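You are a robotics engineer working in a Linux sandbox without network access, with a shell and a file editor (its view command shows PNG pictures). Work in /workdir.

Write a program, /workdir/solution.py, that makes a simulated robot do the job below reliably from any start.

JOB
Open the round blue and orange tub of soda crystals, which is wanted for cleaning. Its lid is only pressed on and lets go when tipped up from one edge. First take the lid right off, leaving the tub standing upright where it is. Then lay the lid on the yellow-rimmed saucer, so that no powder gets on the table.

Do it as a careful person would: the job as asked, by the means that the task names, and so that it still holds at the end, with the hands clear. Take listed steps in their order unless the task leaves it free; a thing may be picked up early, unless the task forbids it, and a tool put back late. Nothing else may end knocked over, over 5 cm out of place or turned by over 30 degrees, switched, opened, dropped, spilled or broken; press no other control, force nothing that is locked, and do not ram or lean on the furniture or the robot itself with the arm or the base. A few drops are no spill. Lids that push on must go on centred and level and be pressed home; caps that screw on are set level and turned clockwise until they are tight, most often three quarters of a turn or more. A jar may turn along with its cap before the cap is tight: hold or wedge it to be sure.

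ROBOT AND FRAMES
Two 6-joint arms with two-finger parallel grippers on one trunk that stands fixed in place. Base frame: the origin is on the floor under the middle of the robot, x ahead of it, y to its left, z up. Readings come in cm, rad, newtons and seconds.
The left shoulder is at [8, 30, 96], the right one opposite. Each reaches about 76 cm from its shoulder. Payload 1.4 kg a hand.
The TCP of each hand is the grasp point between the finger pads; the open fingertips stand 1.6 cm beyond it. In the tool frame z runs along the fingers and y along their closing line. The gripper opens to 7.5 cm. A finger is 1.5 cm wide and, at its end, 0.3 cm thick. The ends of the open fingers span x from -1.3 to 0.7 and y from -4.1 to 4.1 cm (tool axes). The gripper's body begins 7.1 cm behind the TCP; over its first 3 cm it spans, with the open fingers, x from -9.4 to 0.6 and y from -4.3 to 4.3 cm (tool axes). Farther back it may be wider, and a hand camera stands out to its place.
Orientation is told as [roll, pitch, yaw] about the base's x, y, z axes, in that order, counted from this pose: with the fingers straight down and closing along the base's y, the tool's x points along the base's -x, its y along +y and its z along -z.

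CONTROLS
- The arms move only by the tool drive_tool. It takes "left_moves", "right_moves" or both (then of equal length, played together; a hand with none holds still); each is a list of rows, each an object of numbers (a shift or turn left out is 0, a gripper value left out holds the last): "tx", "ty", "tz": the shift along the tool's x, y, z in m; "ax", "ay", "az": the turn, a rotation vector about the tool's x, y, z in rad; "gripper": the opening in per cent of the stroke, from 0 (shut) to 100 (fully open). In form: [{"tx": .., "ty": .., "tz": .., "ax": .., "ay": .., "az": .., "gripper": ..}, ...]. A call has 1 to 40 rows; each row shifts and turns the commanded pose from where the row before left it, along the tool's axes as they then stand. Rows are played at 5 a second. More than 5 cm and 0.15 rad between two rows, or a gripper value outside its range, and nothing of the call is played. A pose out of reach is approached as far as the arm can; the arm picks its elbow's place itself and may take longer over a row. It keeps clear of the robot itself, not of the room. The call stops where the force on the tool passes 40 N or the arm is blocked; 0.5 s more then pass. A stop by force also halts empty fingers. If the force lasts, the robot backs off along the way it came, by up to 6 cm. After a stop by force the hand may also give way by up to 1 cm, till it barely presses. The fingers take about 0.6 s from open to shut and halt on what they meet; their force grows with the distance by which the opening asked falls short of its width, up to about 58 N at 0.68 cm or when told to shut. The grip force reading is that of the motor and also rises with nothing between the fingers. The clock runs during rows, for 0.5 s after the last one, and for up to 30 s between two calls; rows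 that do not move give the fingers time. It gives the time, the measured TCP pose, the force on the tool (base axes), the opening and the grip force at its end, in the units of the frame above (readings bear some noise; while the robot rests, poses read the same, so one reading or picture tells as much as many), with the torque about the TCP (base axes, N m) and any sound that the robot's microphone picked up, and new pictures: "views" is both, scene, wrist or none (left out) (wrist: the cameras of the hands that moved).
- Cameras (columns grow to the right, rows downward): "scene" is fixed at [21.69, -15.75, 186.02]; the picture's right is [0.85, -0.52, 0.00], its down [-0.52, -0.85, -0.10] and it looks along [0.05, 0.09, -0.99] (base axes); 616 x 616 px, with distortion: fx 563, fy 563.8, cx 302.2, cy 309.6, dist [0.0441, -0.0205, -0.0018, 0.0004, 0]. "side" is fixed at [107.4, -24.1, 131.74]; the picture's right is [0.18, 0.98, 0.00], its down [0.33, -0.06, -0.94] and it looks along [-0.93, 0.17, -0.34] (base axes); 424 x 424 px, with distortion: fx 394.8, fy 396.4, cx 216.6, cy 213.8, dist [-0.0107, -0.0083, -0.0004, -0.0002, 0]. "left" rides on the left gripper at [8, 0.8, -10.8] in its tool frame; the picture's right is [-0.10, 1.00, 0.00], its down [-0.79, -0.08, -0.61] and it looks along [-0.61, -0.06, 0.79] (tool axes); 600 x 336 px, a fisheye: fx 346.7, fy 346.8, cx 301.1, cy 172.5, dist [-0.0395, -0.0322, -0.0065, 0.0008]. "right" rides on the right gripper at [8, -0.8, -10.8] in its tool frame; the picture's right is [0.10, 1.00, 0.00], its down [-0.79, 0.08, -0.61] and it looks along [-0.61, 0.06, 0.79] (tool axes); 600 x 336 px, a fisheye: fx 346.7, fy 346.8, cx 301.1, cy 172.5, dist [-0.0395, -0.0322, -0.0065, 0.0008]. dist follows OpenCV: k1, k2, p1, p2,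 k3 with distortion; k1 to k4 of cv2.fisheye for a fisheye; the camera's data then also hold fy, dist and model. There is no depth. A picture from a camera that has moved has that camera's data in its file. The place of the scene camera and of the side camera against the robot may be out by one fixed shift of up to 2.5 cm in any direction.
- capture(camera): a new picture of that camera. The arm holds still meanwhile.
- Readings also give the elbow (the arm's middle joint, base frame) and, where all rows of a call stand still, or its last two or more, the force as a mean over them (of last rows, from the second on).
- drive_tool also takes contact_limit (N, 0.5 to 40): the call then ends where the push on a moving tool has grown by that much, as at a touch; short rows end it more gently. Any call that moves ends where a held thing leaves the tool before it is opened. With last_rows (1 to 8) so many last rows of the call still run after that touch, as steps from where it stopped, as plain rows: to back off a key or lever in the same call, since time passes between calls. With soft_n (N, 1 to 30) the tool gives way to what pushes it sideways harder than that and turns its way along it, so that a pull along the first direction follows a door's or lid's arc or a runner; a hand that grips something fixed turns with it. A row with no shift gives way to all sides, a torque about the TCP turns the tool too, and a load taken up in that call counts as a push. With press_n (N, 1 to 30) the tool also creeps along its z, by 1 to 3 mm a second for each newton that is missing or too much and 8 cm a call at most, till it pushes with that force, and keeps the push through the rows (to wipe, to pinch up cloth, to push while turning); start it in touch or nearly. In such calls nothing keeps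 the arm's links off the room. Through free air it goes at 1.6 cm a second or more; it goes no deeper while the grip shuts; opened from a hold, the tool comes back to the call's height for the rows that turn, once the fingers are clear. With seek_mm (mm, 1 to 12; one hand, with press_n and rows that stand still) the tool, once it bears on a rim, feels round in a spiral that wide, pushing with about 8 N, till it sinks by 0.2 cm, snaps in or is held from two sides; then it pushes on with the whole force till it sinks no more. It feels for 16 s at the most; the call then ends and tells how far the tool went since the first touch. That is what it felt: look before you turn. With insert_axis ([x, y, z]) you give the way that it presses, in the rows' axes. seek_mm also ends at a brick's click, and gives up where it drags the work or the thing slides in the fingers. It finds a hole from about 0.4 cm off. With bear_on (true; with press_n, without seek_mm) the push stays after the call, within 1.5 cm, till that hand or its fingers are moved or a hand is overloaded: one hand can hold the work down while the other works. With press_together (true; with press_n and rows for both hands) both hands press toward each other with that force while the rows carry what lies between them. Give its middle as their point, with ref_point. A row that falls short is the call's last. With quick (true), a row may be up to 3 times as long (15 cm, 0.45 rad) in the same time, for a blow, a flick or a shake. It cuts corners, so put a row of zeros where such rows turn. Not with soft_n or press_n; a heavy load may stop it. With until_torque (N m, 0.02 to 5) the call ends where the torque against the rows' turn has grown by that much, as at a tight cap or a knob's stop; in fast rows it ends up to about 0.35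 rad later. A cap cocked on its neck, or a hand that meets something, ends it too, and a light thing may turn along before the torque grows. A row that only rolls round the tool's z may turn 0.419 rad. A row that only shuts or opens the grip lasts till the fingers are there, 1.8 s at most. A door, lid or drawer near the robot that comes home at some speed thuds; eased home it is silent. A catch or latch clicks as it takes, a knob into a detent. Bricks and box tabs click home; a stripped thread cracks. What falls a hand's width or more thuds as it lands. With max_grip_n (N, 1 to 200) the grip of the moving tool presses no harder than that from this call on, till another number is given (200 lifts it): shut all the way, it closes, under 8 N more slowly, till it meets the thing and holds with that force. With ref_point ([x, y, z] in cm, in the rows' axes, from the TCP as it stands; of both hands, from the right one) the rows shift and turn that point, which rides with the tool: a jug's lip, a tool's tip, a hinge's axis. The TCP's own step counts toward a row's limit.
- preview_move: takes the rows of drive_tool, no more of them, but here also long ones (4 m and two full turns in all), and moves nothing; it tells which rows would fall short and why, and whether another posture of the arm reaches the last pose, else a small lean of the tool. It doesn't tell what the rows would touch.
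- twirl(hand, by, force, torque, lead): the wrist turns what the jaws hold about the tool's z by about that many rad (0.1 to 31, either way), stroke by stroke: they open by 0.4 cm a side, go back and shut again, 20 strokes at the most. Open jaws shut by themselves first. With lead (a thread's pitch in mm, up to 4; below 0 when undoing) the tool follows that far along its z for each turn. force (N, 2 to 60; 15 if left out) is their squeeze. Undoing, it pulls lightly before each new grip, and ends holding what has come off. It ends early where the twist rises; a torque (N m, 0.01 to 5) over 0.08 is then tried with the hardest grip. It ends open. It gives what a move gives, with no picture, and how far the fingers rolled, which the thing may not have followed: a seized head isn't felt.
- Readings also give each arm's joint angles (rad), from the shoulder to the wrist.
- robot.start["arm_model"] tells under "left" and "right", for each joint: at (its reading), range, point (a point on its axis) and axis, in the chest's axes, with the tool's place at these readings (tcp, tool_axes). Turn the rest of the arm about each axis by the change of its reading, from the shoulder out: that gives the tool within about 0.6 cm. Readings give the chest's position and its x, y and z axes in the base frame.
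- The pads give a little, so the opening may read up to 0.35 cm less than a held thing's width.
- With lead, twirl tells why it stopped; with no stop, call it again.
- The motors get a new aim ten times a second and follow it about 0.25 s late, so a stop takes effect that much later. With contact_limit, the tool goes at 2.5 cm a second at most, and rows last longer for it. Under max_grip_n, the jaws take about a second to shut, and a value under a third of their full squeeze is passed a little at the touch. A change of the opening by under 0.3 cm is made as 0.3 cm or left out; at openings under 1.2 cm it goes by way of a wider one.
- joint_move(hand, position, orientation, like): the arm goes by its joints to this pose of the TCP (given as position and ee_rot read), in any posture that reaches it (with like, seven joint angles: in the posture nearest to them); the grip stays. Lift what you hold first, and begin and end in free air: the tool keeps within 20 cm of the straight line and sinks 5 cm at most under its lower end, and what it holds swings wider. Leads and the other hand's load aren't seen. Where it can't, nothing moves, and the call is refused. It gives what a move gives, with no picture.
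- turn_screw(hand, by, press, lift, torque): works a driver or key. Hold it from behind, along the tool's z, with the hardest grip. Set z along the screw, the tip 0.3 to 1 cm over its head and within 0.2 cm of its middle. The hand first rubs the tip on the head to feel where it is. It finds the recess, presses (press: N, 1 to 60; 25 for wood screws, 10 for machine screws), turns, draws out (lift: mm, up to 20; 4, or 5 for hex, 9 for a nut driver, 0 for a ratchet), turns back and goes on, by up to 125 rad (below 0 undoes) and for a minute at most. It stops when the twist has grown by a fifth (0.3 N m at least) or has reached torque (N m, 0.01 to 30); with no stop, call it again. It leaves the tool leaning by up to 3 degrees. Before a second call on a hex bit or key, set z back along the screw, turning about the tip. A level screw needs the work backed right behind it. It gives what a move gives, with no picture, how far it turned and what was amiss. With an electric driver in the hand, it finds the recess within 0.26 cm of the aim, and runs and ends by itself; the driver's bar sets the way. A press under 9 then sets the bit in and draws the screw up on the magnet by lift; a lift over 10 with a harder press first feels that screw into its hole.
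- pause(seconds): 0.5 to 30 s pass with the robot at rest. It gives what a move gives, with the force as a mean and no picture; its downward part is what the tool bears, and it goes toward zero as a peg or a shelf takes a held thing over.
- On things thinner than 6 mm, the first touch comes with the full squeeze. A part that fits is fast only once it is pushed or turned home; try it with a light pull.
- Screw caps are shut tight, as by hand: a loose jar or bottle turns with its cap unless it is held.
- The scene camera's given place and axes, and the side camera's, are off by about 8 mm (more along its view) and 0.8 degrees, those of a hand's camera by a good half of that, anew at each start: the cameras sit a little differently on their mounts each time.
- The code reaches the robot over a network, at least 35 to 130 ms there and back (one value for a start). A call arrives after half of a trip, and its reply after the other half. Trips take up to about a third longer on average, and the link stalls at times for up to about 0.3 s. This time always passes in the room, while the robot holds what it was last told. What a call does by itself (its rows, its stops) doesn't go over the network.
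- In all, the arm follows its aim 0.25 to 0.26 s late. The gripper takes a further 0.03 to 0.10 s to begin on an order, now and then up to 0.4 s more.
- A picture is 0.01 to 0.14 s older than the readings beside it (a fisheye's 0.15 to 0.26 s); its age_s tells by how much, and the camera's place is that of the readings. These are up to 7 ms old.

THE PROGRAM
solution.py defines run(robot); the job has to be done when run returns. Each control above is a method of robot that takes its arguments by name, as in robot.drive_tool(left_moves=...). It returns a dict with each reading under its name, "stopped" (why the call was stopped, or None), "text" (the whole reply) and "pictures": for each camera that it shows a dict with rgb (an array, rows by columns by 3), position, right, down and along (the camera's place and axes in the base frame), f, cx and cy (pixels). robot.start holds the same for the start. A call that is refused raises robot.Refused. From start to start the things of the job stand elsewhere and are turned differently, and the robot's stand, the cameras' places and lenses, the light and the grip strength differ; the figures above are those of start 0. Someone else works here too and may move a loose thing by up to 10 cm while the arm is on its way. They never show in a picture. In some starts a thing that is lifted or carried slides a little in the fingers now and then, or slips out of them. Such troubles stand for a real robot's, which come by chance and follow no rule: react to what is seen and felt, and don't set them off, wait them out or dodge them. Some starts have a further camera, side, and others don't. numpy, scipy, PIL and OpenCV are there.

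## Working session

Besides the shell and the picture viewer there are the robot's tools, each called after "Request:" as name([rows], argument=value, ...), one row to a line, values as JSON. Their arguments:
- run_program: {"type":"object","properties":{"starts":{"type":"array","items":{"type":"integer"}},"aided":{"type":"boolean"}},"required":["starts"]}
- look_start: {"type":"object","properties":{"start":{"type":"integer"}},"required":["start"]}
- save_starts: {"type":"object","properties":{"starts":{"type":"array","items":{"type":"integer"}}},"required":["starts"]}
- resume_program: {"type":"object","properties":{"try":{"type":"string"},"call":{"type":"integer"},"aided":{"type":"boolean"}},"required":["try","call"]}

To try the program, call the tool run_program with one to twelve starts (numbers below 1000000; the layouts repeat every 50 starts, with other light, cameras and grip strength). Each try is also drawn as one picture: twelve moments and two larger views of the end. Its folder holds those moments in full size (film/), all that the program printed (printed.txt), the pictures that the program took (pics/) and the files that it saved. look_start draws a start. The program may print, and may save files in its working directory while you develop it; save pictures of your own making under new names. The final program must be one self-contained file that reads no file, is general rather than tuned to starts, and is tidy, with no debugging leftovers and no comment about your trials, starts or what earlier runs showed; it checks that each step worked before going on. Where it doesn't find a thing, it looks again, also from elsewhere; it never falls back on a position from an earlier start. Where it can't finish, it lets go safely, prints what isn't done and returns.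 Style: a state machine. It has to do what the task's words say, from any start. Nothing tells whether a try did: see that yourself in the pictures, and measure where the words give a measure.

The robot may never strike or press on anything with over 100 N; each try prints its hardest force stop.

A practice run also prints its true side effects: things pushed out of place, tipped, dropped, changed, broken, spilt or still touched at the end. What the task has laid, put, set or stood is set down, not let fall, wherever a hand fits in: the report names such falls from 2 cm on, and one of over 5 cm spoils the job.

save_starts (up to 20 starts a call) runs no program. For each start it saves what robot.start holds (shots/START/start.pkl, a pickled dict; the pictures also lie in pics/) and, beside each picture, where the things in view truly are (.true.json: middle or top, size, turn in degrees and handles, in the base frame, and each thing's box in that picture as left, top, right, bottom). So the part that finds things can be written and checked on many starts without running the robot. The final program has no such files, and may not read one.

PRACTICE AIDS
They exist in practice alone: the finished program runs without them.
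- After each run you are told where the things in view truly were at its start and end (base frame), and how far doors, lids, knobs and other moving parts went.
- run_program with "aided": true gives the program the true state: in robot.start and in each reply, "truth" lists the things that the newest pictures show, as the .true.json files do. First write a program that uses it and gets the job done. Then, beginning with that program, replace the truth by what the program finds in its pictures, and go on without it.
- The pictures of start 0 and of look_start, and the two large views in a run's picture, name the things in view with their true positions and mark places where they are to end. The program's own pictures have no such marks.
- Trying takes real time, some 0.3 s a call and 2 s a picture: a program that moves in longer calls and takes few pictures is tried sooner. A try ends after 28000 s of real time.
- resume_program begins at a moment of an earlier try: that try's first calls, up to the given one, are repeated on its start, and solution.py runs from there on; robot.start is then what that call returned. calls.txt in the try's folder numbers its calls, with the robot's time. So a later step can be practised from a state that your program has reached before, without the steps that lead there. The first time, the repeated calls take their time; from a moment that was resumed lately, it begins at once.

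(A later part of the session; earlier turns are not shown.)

```bash
cd /workdir; cat dev/dbg.py; cat pl.sh show.py; cat dev/t10.py; cat dev/t16.py
```

```text
# ------------------------------------------------ dev logging
import pickle, time
np.set_printoptions(precision=2, suppress=True, linewidth=200)
LAST = {}
_print = print; LOG = []
def print(*a):
    t = ' '.join(str(x) for x in a); LOG.append(t)
    if t.startswith(('Not done', '!')): _print(t[:150])
def _truth(r):
    t = r.get('truth')
    if not t: return ''
    if isinstance(t, dict): t = t.get('things', t)
    LAST.update({x['name']: x for x in t}); T = {x['name']: x for x in t}
    return ' '.join(f"{k[:4]}{T[k]['centre']}t{T[k]['tilt']}y{T[k]['yaw']:.0f}" for k in ('soda crystals tub', 'lid', 'saucer') if k in T).replace(', ', ',')
class Spy:
    def __init__(s, robot): s.r = robot; s.start = robot.start; s.Refused = robot.Refused; s.n = 0
    def __getattr__(s, k): return getattr(s.r, k)
    def capture(s, **kw):
        r = s.r.capture(**kw); s.n += 1; print(f'  #{s.n} cap', kw['camera'], _truth(r)); return r
    def drive_tool(s, **kw):
        r = s.r.drive_tool(**kw); s.n += 1; s.last = r; s.kw = kw
        snd = [l for l in r['text'].split('\n') if 'sound' in l.lower() or 'short' in l.lower()]
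        if r['stopped'] or snd: print(f'  #{s.n} STOP', r['stopped'], snd)
        return r
JL = []
_drive = Arms.drive
def drive(s, paths, widths=None, **kw):
    before = {a: (a.aim.copy(), a.q.copy()) for a in paths}
    try: _drive(s, paths, widths, **kw)
    finally:
        for a in paths: JL.append(dict(n=s.robot.n, hand=a.hand, aim0=before[a][0], q0=before[a][1], aim=a.aim.copy(), q=a.q.copy(), path=np.array(paths[a]), F=s.robot.last[a.hand + '_wrist_force']))
        r = s.robot.last; o = f"  #{s.robot.n} t{r['time_s']:.0f}"
        for a in paths:
            p, R = a.kin.pose(a.aim)
            o += f" | {a.hand[0]} {a.tip} e{a.position - p} w{a.width:.2f} F{np.round(r[a.hand + '_wrist_force']).astype(int)} m{a.kin.margin(a.q):.2f}"
        print(o, _truth(r))
Arms.drive = drive
def _pack(p):
    if not hasattr(p, 'pk'): p.pk = {**{k: v for k, v in p.__dict__.items() if k not in ('rgb', 'hidden', 'channels')}, 'rgb': cv2.imencode('.png', p.rgb.astype(np.uint8))[1], 'hidden': cv2.imencode('.png', p.hidden)[1]}
    return p.pk
_fit = fit_outline
FITS = []
def fit_outline(picture, outline, top, normal=UP, *aa, **kw):
    f = _fit(picture, outline, top, normal, *aa, **kw)
    print(f'     fit {outline.__name__[:-8]} {f.top} d{f.top - top} n{np.degrees(f.normal[:2])} {f.found} {f.share:.2f}')
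    FITS.append(dict(n=ROBOT.n, outline=outline.__name__, top=top, normal=normal, kw=kw, fit=(f.top, f.normal, f.found, f.share), pic=_pack(picture), truth=dict(LAST)))
    return f
def _wrap(cls, name):
    g = getattr(cls, name)
    def h(*a, **k):
        v = g(*a, **k); print('     ' + name, v); return v
    setattr(cls, name, h)
_wrap(Job, 'locate'); _wrap(Job, 'lid_gap')
_pry = Job.pry
def pry(s):
    print('   SQUEEZE', s.squeeze, 'roll', s.roll()); v = _pry(s); print('   POPPED', s.popped, s.squeeze); return v
Job.pry = pry
_pc = plan_clamp
def _desc(a): return f"{a.arm.hand} in {np.degrees(azimuth_of(a.inward)):.0f} hd {np.degrees(azimuth_of(a.axes[:,2])):.0f} dip {-np.degrees(np.arcsin(a.axes[2,2])):.0f} s{a.axes[2,1]:.2f}"
def plan_clamp(arms, layout, *a):
    r = _pc(arms, layout, *a); print('   PLAN', layout, round(r[0], 2), _desc(r[1]), '|', _desc(r[2]), 'mounts', [x.mount for x in arms]); return r
_pp = plan_pinch
def plan_pinch(*a):
    r = _pp(*a); print('   PLAN', round(r[0], 2), _desc(r[1])); return r
_run = run
def run(robot):
    global ROBOT
    ROBOT = Spy(robot); print(_truth(robot.start))
    try: _run(ROBOT)
    except Exception:
        import traceback; print('! ' + traceback.format_exc()[-140:]); LOG.append(traceback.format_exc())
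    finally: open('log.txt', 'w').write('\n'.join(LOG) + '\n'); pickle.dump(FITS, open('fits.pkl', 'wb')); pickle.dump(JL, open('joints.pkl', 'wb'))
#!/bin/sh
# pl.sh RUN_START [pattern] [width]: compact log, e.g. pl.sh 17_4
d=/workdir/runs/$(printf %03d ${1%_*})_start${1#*_}; f=$d/log.txt; [ -f $f ] || f=$d/printed.txt
if [ -n "$S" ]; then e='s/ soda\[[^]]*\]t[0-9]*y[-0-9]*//'; else e='s/ sauc\[[^]]*\]t[0-9]*y[-0-9]*//'; fi
sed -e "$e" -e 's/\(\.[0-9][0-9]\)[0-9]*/\1/g' -e 's/  */ /g' -e 's/\[ /[/g' -e 's/ \]/]/g' $f | grep -E "${2:-.}" | cut -c1-${3:-200}
exec(open('/workdir/dev/dv.py').read())
# show.py RUN [call numbers]: overlays of the fits
F=load_fits(sys.argv[1]); want=[int(a) for a in sys.argv[2:]]; ims={}
sc=1.0 if len({f['n'] for f in F if not want or f['n'] in want})>4 else 1.5
for f in F:
    if want and f['n'] not in want: continue
    p=unpack(f['pic']); o=globals()[f['outline']]; first=f['n'] not in ims
    ims[f['n']]=im=draw(p,o,*f['fit'][:2],scale=sc,col=(0,255,0) if first else (255,0,255),im=ims.get(f['n']))
    cv2.putText(im,f"#{f['n']} {f['fit'][2]} {f['fit'][3]:.2f}",(5,15 if first else 32),0,0.5,(0,255,255),1)
grid(list(ims.values()),3 if sc==1 else 2)
exec(open('dev/dv.py').read()); exec(open('src/d_plan.py').read())
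class A: pass
def desc(a,lay,F=0):
    tip,R=a.pose(lay.tub); q=a.arm.kin.solve(tip-R@TIP,R); g=a.arm.kin.give(q,F*a.inward); c,r=a.arm.kin.balls(q); b=np.linalg.norm(c-tip,axis=1)>1
    return f"{a.arm.hand[0]} in {np.degrees(azimuth_of(a.inward)):4.0f} hd {np.degrees(azimuth_of(R[:,2])):4.0f} dip {-np.degrees(np.arcsin(R[2,2])):3.0f} s{R[2,1]:5.2f} m {a.arm.kin.margin(q):.2f} g {np.abs(g).max():.2f} rm {lay.clearance(c[b],r[b]):.1f}"
for i in (map(int,sys.argv[1:]) if sys.argv[1:] else range(36)):
    s=pickle.load(open(f'shots/{i}/start.pkl','rb'))
    t={x['name']:np.array(x['centre']) for x in json.load(open(f'shots/{i}/pics/000_scene.true.json'))['things']}
    arms=[]
    for h in HANDS:
        a=A(); a.hand=h; a.kin=Kinematics(s,h); a.q=PARKED; arms.append(a)
    lay=Layout(t['lid']+.5*UP,t['saucer']+UP,[t['ramekin']] if 'ramekin' in t else []); t0=time.time()
    try:
        c,p,b=plan_clamp(arms,lay,SQUEEZE); c2,n=plan_pinch(arms,lay)
        print(f'{i:2d}',lay.tub[:2],f'{c:.1f}',desc(p,lay,SQUEEZE),'|',desc(b,lay,SQUEEZE),f'| {c2:.1f}',desc(n,lay)[:34],f'{time.time()-t0:.1f}s')
    except Setback as e: print(i,lay.tub,e)
exec(open('dev/dv.py').read())
run,st=sys.argv[1].split('_'); lo,hi=map(int,sys.argv[2:4])
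s=pickle.load(open(f'shots/{int(st)%50}/start.pkl','rb')); K={h:Kinematics(s,h) for h in HANDS}
for j in pickle.load(open(f'runs/{int(run):03d}_start{st}/joints.pkl','rb')):
    if not lo<=j['n']<=hi: continue
    k=K[j['hand']]; G=np.column_stack([k.give(j['q'],e) for e in np.eye(3)]); w=1/FRICTION_LAG
    F,*_=np.linalg.lstsq(G*w[:,None],(j['aim']-j['q'])*w,rcond=None); p,R=k.pose(j['q'])
    print(j['n'],j['hand'][0],p+R@TIP,'push',F.round(1),f'H {np.hypot(*F[:2]):.1f} az {np.degrees(azimuth_of(F)):.0f}','res',((j['aim']-j['q']-G@F)*1000).round(0),f'hd {np.degrees(azimuth_of(R[:,2])):.0f} dip {-np.degrees(np.arcsin(R[2,2])):.0f}')
```

```bash
cd /workdir; cat dev/dv.py; echo ------; cat dev/x1.py; echo -----; ls runs | tail -40; cat shots/0/pics/000_scene.true.json | head -80
```

```text
import pickle,json,time,glob,sys,os
for f in ('a_head','b_vis','c_kin'): exec(open(f'/workdir/src/{f}.py').read())
np.set_printoptions(precision=2,suppress=True,linewidth=170)
def load_pic(path):
    d=json.load(open(path[:-4]+'.json')); d['rgb']=cv2.imread(path)[:,:,::-1]; return d
def draw(p,outline,top,normal,scale=1.5,col=(0,255,0),im=None):
    if im is None:
        im=p.rgb[:,:,::-1].copy(); im[p.hidden>0]=im[p.hidden>0]*0.7+[60,0,60]
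        im=cv2.resize(im.astype(np.uint8),None,fx=scale,fy=scale,interpolation=cv2.INTER_CUBIC)
    for pts,_,_,keep,_ in outline(p.position,top,normal):
        for u in p.project(pts[keep]): cv2.circle(im,tuple(np.round((u+.5)*scale-.5).astype(int)),1,col,-1)
    return im
def grid(ims,n,out='/workdir/v/a.png'):
    H=max(i.shape[0] for i in ims); W=max(i.shape[1] for i in ims)
    ims=[np.pad(i,((0,H-i.shape[0]),(0,W-i.shape[1]),(0,0))) for i in ims]
    while len(ims)%n: ims.append(ims[0]*0)
    cv2.imwrite(out,np.vstack([np.hstack(ims[k:k+n]) for k in range(0,len(ims),n)]))

def unpack(d):
    p=Picture.__new__(Picture); p.__dict__.update(d); p.rgb=cv2.imdecode(d['rgb'],1).astype(np.float32); p.hidden=cv2.imdecode(d['hidden'],0); p.channels={}; return p
def load_fits(run):
    a,_,b=str(run).partition("_"); return pickle.load(open(glob.glob(f"/workdir/runs/{int(a):03d}_start{b or chr(42)}/fits.pkl")[0],"rb"))
------

def push_of(arm):
    G = np.column_stack([arm.kin.give(arm.q, e) for e in np.eye(3)]); w = 1 / FRICTION_LAG
    return np.linalg.lstsq(G * w[:, None], (arm.aim - arm.q) * w, rcond=None)[0]
def flat(az, slant, rel, side):
    inward = heading(az); y = unit(UP - inward * np.tan(np.radians(3 + rel))); z = heading(az + slant); z = unit(z - UP * (z @ y) / y[2])
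    return np.column_stack([np.cross(side * y, z), side * y, z])
def sight_tub(s):
    L, R = s.arms.both; rad = np.radians
    T = {x['name']: np.array(x['centre']) for x in s.robot.start['truth']}
    s.layout = Layout(T['lid'] + .5 * UP, T['saucer'] + UP, [T['ramekin']] if 'ramekin' in T else [])
    def hold(az):
        for sl in (-30, -20, -10, 0, 10, 20, 30):
            for side in (1, -1): yield flat(az, rad(sl), 0, side), rad(sl) ** 2
    for c in {51: (0, 20, -40), 54: (40, -20, 50)}.get(int(T['lid'][0]), (-50, 30, 0)):
      best = np.inf,
      for az in range(-140, -40, 10):
        for L, R, a0 in ((*s.arms.both, az), (*s.arms.both[::-1], az + 180)):
          for side in (1, -1):
            slant = -c * side
            ts = [Approach(L, heading(rad(a0)), flat(rad(a0), rad(slant), r, side), 3.0) for r in (-12, 6, -5)]
            cost = sum(hardship(L, s.layout, [t.pose(s.layout.tub), t.pose(s.layout.tub, 2.5), t.lookout(s.layout.tub)], 8 * t.inward) for t in ts)
            if cost < best[0]:
                e, b = best_approach(R, s.layout, rad(a0 + 180), hold, 8)
                if cost + e < best[0]: best = cost + e, ts[2], b, a0, slant, side
      if best[0] == np.inf: print('! none', c); continue
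      if 1:
        _, t, b, az, slant, side = best; L, R = t.arm, b.arm
        ways = t, b
        s.travel({a.arm: a.lookout(s.layout.tub) for a in ways}, {a.arm: STROKE for a in ways})
        for a in ways: s.tops[a.arm] = s.locate(a.arm, tub_outline, s.layout.tub, 7.0)
        s.layout.tub = np.mean([s.tops[a.arm] for a in ways], axis=0)
        s.come_beside(ways, {L: 2.5, R: 0.6}); o = []
        for rel in (3.5, 6, -3, -8, -12, -17):
          try:
            t.axes = flat(rad(az), rad(slant), rel, side); b.depth = 3.0 + 1.3 * np.sign(rel)
            s.arms.drive({a.arm: a.arm.straight(*a.pose(s.tops[a.arm], STANDOFF - 0.7)) for a in ways})
          except Setback: o.append(f'{rel}:x'); continue
          s.come_beside(ways, None)
          s.arms.settle({a.arm: a.pose(s.tops[a.arm], 0.8) for a in ways}, 0.3, pace=1.0)
          s.arms.drive({a.arm: a.arm.straight(*a.pose(s.tops[a.arm], -0.1)) for a in ways}, pace=0.4)
          un = {a.arm: a.arm.aim for a in ways}
          s.arms.drive({a.arm: [un[a.arm] + a.arm.kin.give(a.arm.q, 6 * a.inward)] for a in ways}, pace=0.7)
          arm = L; base = arm.aim.copy(); z0 = arm.tip[2]
          for f in (4, 8, 11, 14):
              s.arms.drive({arm: [base + arm.kin.give(arm.q, -f * UP)]}, pace=1.0)
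              F = push_of(arm)
              if arm.tip[2] < z0 - 0.8: break
          o.append(f"{rel}:{-F[2] / (F @ t.inward):.2f}({z0 - arm.tip[2]:.1f},H{F @ t.inward:.0f})")
          s.arms.drive({a.arm: [un[a.arm]] for a in ways}, pace=1.2, rest=0)
          s.arms.drive({a.arm: a.arm.straight(*a.pose(s.tops[a.arm], STANDOFF)) for a in ways}, pace=1.0)
        print(f'! {L.hand[0]} x{t.inward @ t.axes[:, 0]:+.2f} ' + ' '.join(o))
Job.sight_tub = sight_tub
-----
003_start7
004_start7
005_start7
006_start7
007_start7
008_start7
009_start7
010_start7
011_start7
012_start7
013_start7
014_start7
015_start7
016_start19
016_start7
017_start0
017_start1
017_start2
017_start3
017_start4
017_start5
018_start0
018_start5
018_start7
019_start19
019_start7
020_start14
020_start23
021_start16
021_start27
021_start29
{"time_s": 0.0, "things": [{"name": "soda crystals tub", "centre": [42.8, -0.7, 94.0], "size": [11.0, 11.0, 10.7], "yaw": -33.0, "tilt": 0, "foot_top_z": [88.6, 99.3], "box": [331, 226, 382, 255]}, {"name": "lid", "centre": [42.8, -0.7, 99.2], "size": [11.8, 11.8, 1.0], "yaw": -33.0, "tilt": 0, "foot_top_z": [98.7, 99.7], "box": [328, 172, 406, 249]}, {"name": "saucer", "centre": [39.6, 17.7, 89.5], "size": [14.0, 14.0, 1.9], "yaw": 117.0, "tilt": 0, "foot_top_z": [88.6, 90.5], "box": [246, 102, 328, 183]}, {"name": "monitor power button", "centre": [40.8, -76.6, 103.6], "handles": [[40.8, -76.4, 103.7]], "moves": "slides", "axis": [0.21, -0.98, -0.07], "now": -0.0, "shut_open": [0.0, 0.2]}, {"name": "round stool seat", "centre": [9.0, -51.0, 64.3], "handles": [[-5.6, -56.3, 65.0]], "moves": "turns", "axis": [0.0, 0.0, 1.0], "pivot": [9.0, -51.0, 60.0], "now": -0.0, "shut_open": [-1350.0, 4050.0], "box": [302, 464, 419, 609]}, {"name": "ramekin", "centre": [65.0, -31.8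, 90.9], "size": [8.4, 8.4, 4.5], "yaw": -90.0, "tilt": 0, "foot_top_z": [88.6, 93.1], "box": [548, 288, 613, 341]}]}
```

View /workdir/start0/pics/000_scene.png

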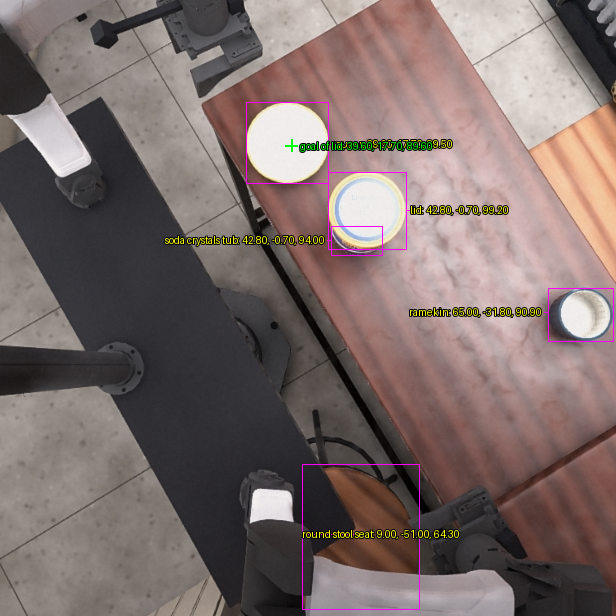

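View /workdir/start0/pics/000_side.png

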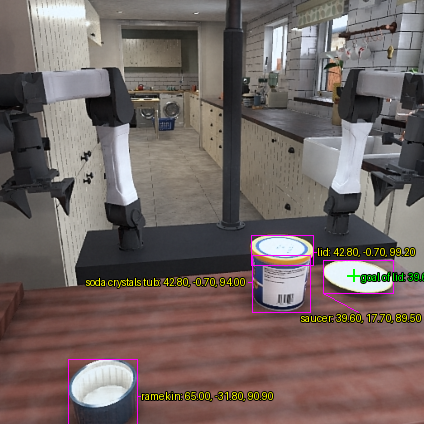

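```bash
cd /workdir; ./pl.sh 17_1 . 230
```

```text
soda[47.8,-18.1,94.0]t0y87 lid[47.8,-18.1,99.2]t0y87
survey
sight_tub
 PLAN Layout(tub=array([48.09, -17.76, 98.33]), saucer=array([40.64, 17.61, 89.13]), others=[]) 0.79 left in -102 hd -82 dip -3 s0.98 | right in 78 hd 53 dip 22 s0.93 mounts [array([-0.66, -0.44, -0.1]), array([-0.47, -0.06, 0.08]
 #1 t10 | l [49.01 -6.89 109.61] e[0.29 0.21 0.78] w7.51 F[4 0 2] m0.39 | r [40.19 -25.07 101.76] e[0.06 -0.18 0.31] w7.51 F[0 -1 2] m0.26 soda[47.8,-18.1,94.0]t0y87 lid[47.8,-18.1,99.2]t0y87
 #2 cap left soda[47.8,-18.1,94.0]t0y87 lid[47.8,-18.1,99.2]t0y87
 fit tub [47.7 -19.27 100.98] d[1.34 3.22 1.28] n[-6.6 1.13] 271 0.95
 locate [46.71 -19.1 100.94]
 #3 cap right soda[47.8,-18.1,94.0]t0y87 lid[47.8,-18.1,99.2]t0y87
 fit tub [47.14 -18.25 100.52] d[-0.64 -0.75 0.61] n[-6.88 3.63] 246 0.96
 locate [46.97 -18.16 100.13]
sight_tub
 PLAN Layout(tub=array([46.84, -18.63, 100.54]), saucer=array([40.64, 17.61, 89.13]), others=[]) 0.81 left in -102 hd -82 dip -3 s0.98 | right in 78 hd 65 dip 32 s0.85 mounts [array([-0.68, -0.36, -0.04]), array([-0.44, -0.09, 0.0
 #4 t17 | l [47.82 -7.95 110.3] e[0.37 0.03 -0.73] w7.51 F[4 -1 0] m0.41 | r [40.57 -27.16 101.32] e[-0.03 0.14 0.28] w7.51 F[-4 3 -1] m0.34 soda[47.8,-18.1,94.0]t0y87 lid[47.8,-18.1,99.2]t0y87
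 #5 cap left soda[47.8,-18.1,94.0]t0y87 lid[47.8,-18.1,99.2]t0y87
 fit tub [47.82 -19.21 101.29] d[-0.41 -0.71 -0.18] n[-6.61 1.33] 261 0.95
 locate [46.77 -19. 101.09]
 #6 cap right soda[47.8,-18.1,94.0]t0y87 lid[47.8,-18.1,99.2]t0y87
 fit tub [47.53 -18.55 99.77] d[-0.03 0.24 -0.18] n[-6.86 3.48] 254 0.93
 locate [47.33 -18.45 99.47]
clamp
 #7 t20 | l [48.93 -10.84 108.68] e[-0.14 0.37 -0.09] w1.30 F[-4 4 2] m0.44 | r [46.08 -26.63 107.65] e[-0.09 -0.2 0.36] w0.47 F[-5 2 -2] m0.35 soda[47.8,-18.1,94.0]t0y87 lid[47.8,-18.1,99.2]t0y87
 #8 t22 | l [49.22 -11.37 99.67] e[0.08 0.17 0.84] w1.30 F[1 0 2] m0.28 | r [46.2 -26.26 97.39] e[0.02 -0.06 0.48] w0.47 F[-2 1 1] m0.36 soda[47.8,-18.1,94.0]t0y87 lid[47.8,-18.1,99.2]t0y87
 #9 cap left soda[47.8,-18.1,94.0]t0y87 lid[47.8,-18.1,99.2]t0y87
 fit tub [46.37 -19.07 101.23] d[-0.24 -0.1 0.26] n[-6.61 1.2] 146 0.91
 locate [46.56 -19.11 101.39]
 #10 t23 | l [48.7 -12.03 98.56] e[0.08 0.12 0.81] w1.30 F[0 2 2] m0.28 soda[47.8,-18.1,94.0]t0y87 lid[47.8,-18.1,99.2]t0y87
 #11 cap right soda[47.8,-18.1,94.0]t0y87 lid[47.8,-18.1,99.2]t0y87
 fit tub [46.9 -18.12 99.48] d[-0.2 0.21 0.36] n[-7.03 2.8] 109 0.91
 locate [47.18 -18.23 99.77]
 #12 t24 | r [46.22 -25.61 96.83] e[0.1 -0.13 0.25] w0.47 F[1 -1 1] m0.36 soda[47.8,-18.1,94.0]t0y87 lid[47.8,-18.1,99.2]t0y87
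 #13 t26 | l [48.36 -12.82 98.22] e[-0.05 0.27 0.45] w1.30 F[-1 0 0] m0.30 | r [46.43 -24.5 96.58] e[0.17 -0.08 -0.24] w0.47 F[4 -2 0] m0.36 soda[47.8,-18.1,94.0]t0y87 lid[47.8,-18.1,99.2]t0y87
 #14 t26 | l [48.53 -12.95 98.09] e[-0.03 0.29 -0.03] w1.30 F[-3 4 2] m0.31 | r [46.26 -24.58 97.07] e[0.05 -0.12 -0.24] w0.47 F[-1 0 0] m0.36 soda[47.8,-18.1,94.0]t0y87 lid[47.8,-18.1,99.2]t0y87
 #15 t28 | l [48.51 -12.98 98.3] e[-0.02 0.28 -0.3] w1.30 F[-2 1 1] m0.31 soda[47.8,-18.1,94.0]t0y87 lid[47.8,-18.1,99.2]t0y87
 #16 t28 | l [48.55 -13.08 98.71] e[0.04 0.17 -0.18] w1.30 F[0 1 0] m0.31 soda[47.8,-18.1,94.0]t0y87 lid[47.8,-18.1,99.2]t0y87
 #17 t30 | l [48.52 -13.37 98.79] e[0.25 0.65 0.01] w1.30 F[-4 5 1] m0.31 | r [46.56 -24.11 97.03] e[0.03 -0.47 -0.29] w0.47 F[-2 -1 -1] m0.37 soda[47.8,-18.1,94.0]t0y86 lid[47.8,-18.1,99.2]t0y86
 #18 t31 | l [48.44 -13.55 98.8] e[1.65 1.73 0.03] w1.30 F[-2 8 2] m0.30 | r [46.5 -23.95 96.95] e[0.21 -1.32 -0.7] w0.43 F[-3 -6 0] m0.38 soda[47.9,-18.1,94.0]t0y86 lid[47.9,-18.1,99.2]t0y86
 #19 t32 | l [48.4 -13.65 98.81] e[3.16 2.83 0.06] w1.30 F[-5 11 1] m0.31 | r [46.48 -23.81 96.95] e[0.44 -2.16 -1.06] w0.41 F[-3 -8 0] m0.38 soda[47.9,-18.2,94.0]t0y85 lid[47.9,-18.2,99.2]t0y85
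pry
 SQUEEZE 8 roll [-0.09 0.02 -0.]
 #20 t33 | l [48.45 -13.63 99.14] e[3.18 2.81 -0.02] w2.09 F[2 9 -2] m0.30 soda[47.9,-18.2,94.0]t0y85 lid[47.9,-18.2,99.2]t0y85
 #21 cap left soda[47.9,-18.2,94.0]t0y85 lid[47.9,-18.2,99.2]t0y85
 fit tub [46.02 -19.32 101.43] d[-0.29 -0.26 0.16] n[-6.52 1.28] 130 0.89
 fit body [46.03 -19.3 101.44] d[0.01 0.02 0.01] n[-6.5 1.38] 85 0.86
 lid_gap -2.22e-16
 #22 t34 | l [48.49 -13.63 99.17] e[3.21 2.77 -0.29] w2.66 F[0 10 -1] m0.30 soda[48.0,-18.2,94.0]t0y85 lid[48.0,-18.2,99.4]t1y86
 #23 cap left soda[48.0,-18.2,94.0]t0y85 lid[48.0,-18.2,99.4]t1y86
 fit tub [46.12 -19.19 101.51] d[-0.2 -0.13 0.24] n[-6.26 2.13] 97 0.63
 fit body [46.08 -19.32 101.46] d[-0.04 -0.13 -0.05] n[-6.44 1.47] 86 0.86
 lid_gap 0.23
 #24 t35 | l [48.56 -13.64 99.37] e[3.27 2.73 -0.4] w3.26 F[-1 10 -1] m0.31 soda[48.0,-18.2,94.0]t0y85 lid[48.0,-18.2,99.6]t4y85
 #25 cap left soda[48.0,-18.2,94.0]t0y85 lid[48.0,-18.2,99.6]t4y85
 fit tub [46.13 -19.3 101.46] d[-0.21 -0.23 0.2] n[-6.44 1.66] 90 0.55
 fit body [46.12 -19.36 101.44] d[-0. -0.06 -0.02] n[-6.47 1.32] 84 0.85
 lid_gap 0.75
 #26 t37 | l [48.57 -13.76 98.51] e[3.27 2.62 -0.23] w1.24 F[0 9 1] m0.31 soda[48.1,-18.2,94.0]t0y85 lid[48.0,-18.2,99.3]t0y85
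 POPPED True 8
unclamp
 #27 t38 | l [48.79 -13.48 98.48] e[0.5 0.54 -0.29] w1.24 F[-3 4 1] m0.32 | r [46.61 -24.14 96.88] e[0.08 -0.48 -0.43] w0.47 F[3 -4 -1] m0.39 soda[48.1,-18.2,94.0]t0y85 lid[48.1,-18.2,99.3]t0y85
 #28 t40 | l [48.47 -11.64 97.81] e[-0. -0.29 -1.04] w1.24 F[-1 -1 -1] m0.28 | r [45.85 -26.13 97.51] e[-0.03 0.1 -0.01] w0.47 F[-3 2 -1] m0.34 soda[48.1,-18.2,94.0]t0y85 lid[48.1,-18.2,99.3]t0y85
sight_lid
 PLAN 0.95 right in 38 hd 38 dip 2 s1.00
 #29 t46 | l [39.99 29.9 106.33] e[0.04 -0.12 -0.43] w1.24 F[-1 1 -2] m0.55 | r [37.77 -23.63 109.08] e[0.27 -0.1 -0.01] w0.47 F[4 -1 1] m0.30 soda[48.1,-18.2,94.0]t0y85 lid[48.1,-18.2,99.3]t0y85
 #30 cap right soda[48.1,-18.2,94.0]t0y85 lid[48.1,-18.2,99.3]t0y85
 fit tub [47.22 -18.86 102.44] d[-0.47 0.22 0.07] n[-6.96 3.58] 222 0.91
 locate [46.37 -18.42 101.66]
pinch
 #31 t48 | r [39.85 -23.46 111.94] e[-0.15 -0.15 0.17] w2.77 F[-4 1 -2] m0.34 soda[48.1,-18.2,94.0]t0y85 lid[48.1,-18.2,99.3]t0y85
 #32 t50 | r [40.35 -23.26 102.05] e[0.18 -0.09 0.53] w2.77 F[-1 0 2] m0.28 soda[48.1,-18.2,94.0]t0y85 lid[48.1,-18.2,99.3]t0y85
 #33 cap right soda[48.1,-18.2,94.0]t0y85 lid[48.1,-18.2,99.3]t0y85
 fit tub [46.04 -18.15 102.29] d[-0.34 0.29 0.21] n[-7.08 3.29] 91 0.79
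 locate [46.05 -18.15 101.88]
 #34 t51 | r [40.25 -22.67 101.31] e[0.22 -0.16 0.34] w2.77 F[3 -1 -1] m0.26 soda[48.1,-18.2,94.0]t0y85 lid[48.1,-18.2,99.3]t0y85
 #35 t52 | r [40.56 -21.81 101.3] e[-0.16 0.1 0.17] w2.77 F[-3 -1 1] m0.26 soda[48.1,-18.2,94.0]t0y85 lid[48.1,-18.2,99.3]t0y85
 #36 t53 | r [41.02 -22.06 101.53] e[-0.09 0.1 0.21] w2.77 F[-2 1 2] m0.26 soda[48.1,-18.2,94.0]t0y85 lid[48.1,-18.2,99.3]t0y85
 #37 t55 | r [41.85 -21.51 101.43] e[-0.22 -0.13 0.17] w2.75 F[-4 -2 2] m0.26 soda[48.2,-18.1,94.0]t0y85 lid[48.2,-18.1,99.3]t0y85
 #38 t57 | r [41.93 -21.51 101.44] e[-0.14 -0.13 0.18] w0.86 F[-2 -3 0] m0.25 soda[48.4,-18.0,94.0]t0y85 lid[48.4,-18.0,99.5]t3y86
lift
 #39 t59 | r [42.16 -21.41 104.8] e[0.08 -0.03 -0.46] w0.86 F[2 0 -3] m0.38 soda[48.4,-18.0,94.0]t0y85 lid[48.6,-17.8,102.6]t1y85
 #40 cap right soda[48.4,-18.0,94.0]t0y85 lid[48.6,-17.8,102.6]t1y85
 #41 t61 | r [42.07 -21.42 106.8] e[0.02 -0.05 -0.47] w0.86 F[0 0 -3] m0.42 soda[48.4,-18.0,94.0]t0y85 lid[48.4,-17.6,104.7]t2y86
 #42 cap right soda[48.4,-18.0,94.0]t0y85 lid[48.4,-17.6,104.7]t2y86
carry
 #43 t66 | r [37.16 13.34 104.77] e[-0.06 -0.2 0.13] w0.86 F[-2 -3 -1] m0.61 soda[48.4,-18.0,94.0]t0y85 lid[42.4,16.6,99.5]t19y98
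 #44 cap right soda[48.4,-18.0,94.0]t0y85 lid[42.4,16.6,99.5]t19y98
 fit saucer [39.88 17.88 94.17] d[-1.22 -0.1 1.05] n[-6.34 -4.75] 54 1.00
 locate [38.67 16.98 93.59]
 #45 t68 | r [35.66 13.01 100.29] e[0.32 -0.11 0.38] w0.86 F[0 0 1] m0.53 soda[48.4,-18.0,94.0]t0y85 lid[41.2,16.6,95.3]t14y98
 #46 cap right soda[48.4,-18.0,94.0]t0y85 lid[41.2,16.6,95.3]t14y98
 fit saucer [39.12 17.43 94.45] d[-0.25 -0.08 0.13] n[-6.31 -4.95] 62 1.00
 locate [38.44 16.9 93.74]
 #47 t69 | r [34.98 12.87 97.68] e[0.31 -0.01 0.28] w0.86 F[1 0 3] m0.51 soda[48.4,-18.0,94.0]t0y85 lid[40.6,16.5,92.8]t13y98
lay
 #48 t70 | r [35.05 12.76 96.6] e[0.35 -0.06 0.89] w0.86 F[-2 -1 2] m0.51 soda[48.4,-18.0,94.0]t0y85 lid[40.6,16.5,91.8]t12y98
 #49 t72 | r [35.01 12.85 96.48] e[0.34 -0.03 1.4] w0.86 F[-1 -2 3] m0.50 soda[48.4,-18.0,94.0]t0y85 lid[40.6,16.6,91.7]t12y98
 #50 t73 | r [34.99 12.89 96.45] e[0.33 0.06 1.88] w0.86 F[-2 -3 3] m0.51 soda[48.4,-18.0,94.0]t0y85 lid[40.6,16.6,91.7]t11y98
 #51 t74 | r [34.96 12.92 96.35] e[0.29 0.18 2.26] w0.86 F[-2 -4 2] m0.51 soda[48.4,-18.0,94.0]t0y85 lid[40.7,16.6,91.7]t11y98
 #52 cap right soda[48.4,-18.0,94.0]t0y85 lid[40.7,16.6,91.7]t11y98
 #53 t75 | r [34.81 12.74 95.05] e[0.15 0.01 1.03] w1.55 F[-1 -2 3] m0.51 soda[48.4,-18.0,94.0]t0y85 lid[40.4,16.3,90.9]t4y97
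 #54 cap right soda[48.4,-18.0,94.0]t0y85 lid[40.4,16.3,90.9]t4y97
 #55 t77 | r [33.04 10.62 94.63] e[0.08 0.1 -0.27] w1.57 F[1 2 -2] m0.51 soda[48.4,-18.0,94.0]t0y85 lid[39.5,15.2,90.7]t5y97
 #56 t82 | r [40.05 -29.66 106.66] e[0.1 0.32 -0.11] w1.57 F[0 0 -1] m0.53 soda[48.4,-18.0,94.0]t0y85 lid[39.5,15.2,90.7]t5y97
```

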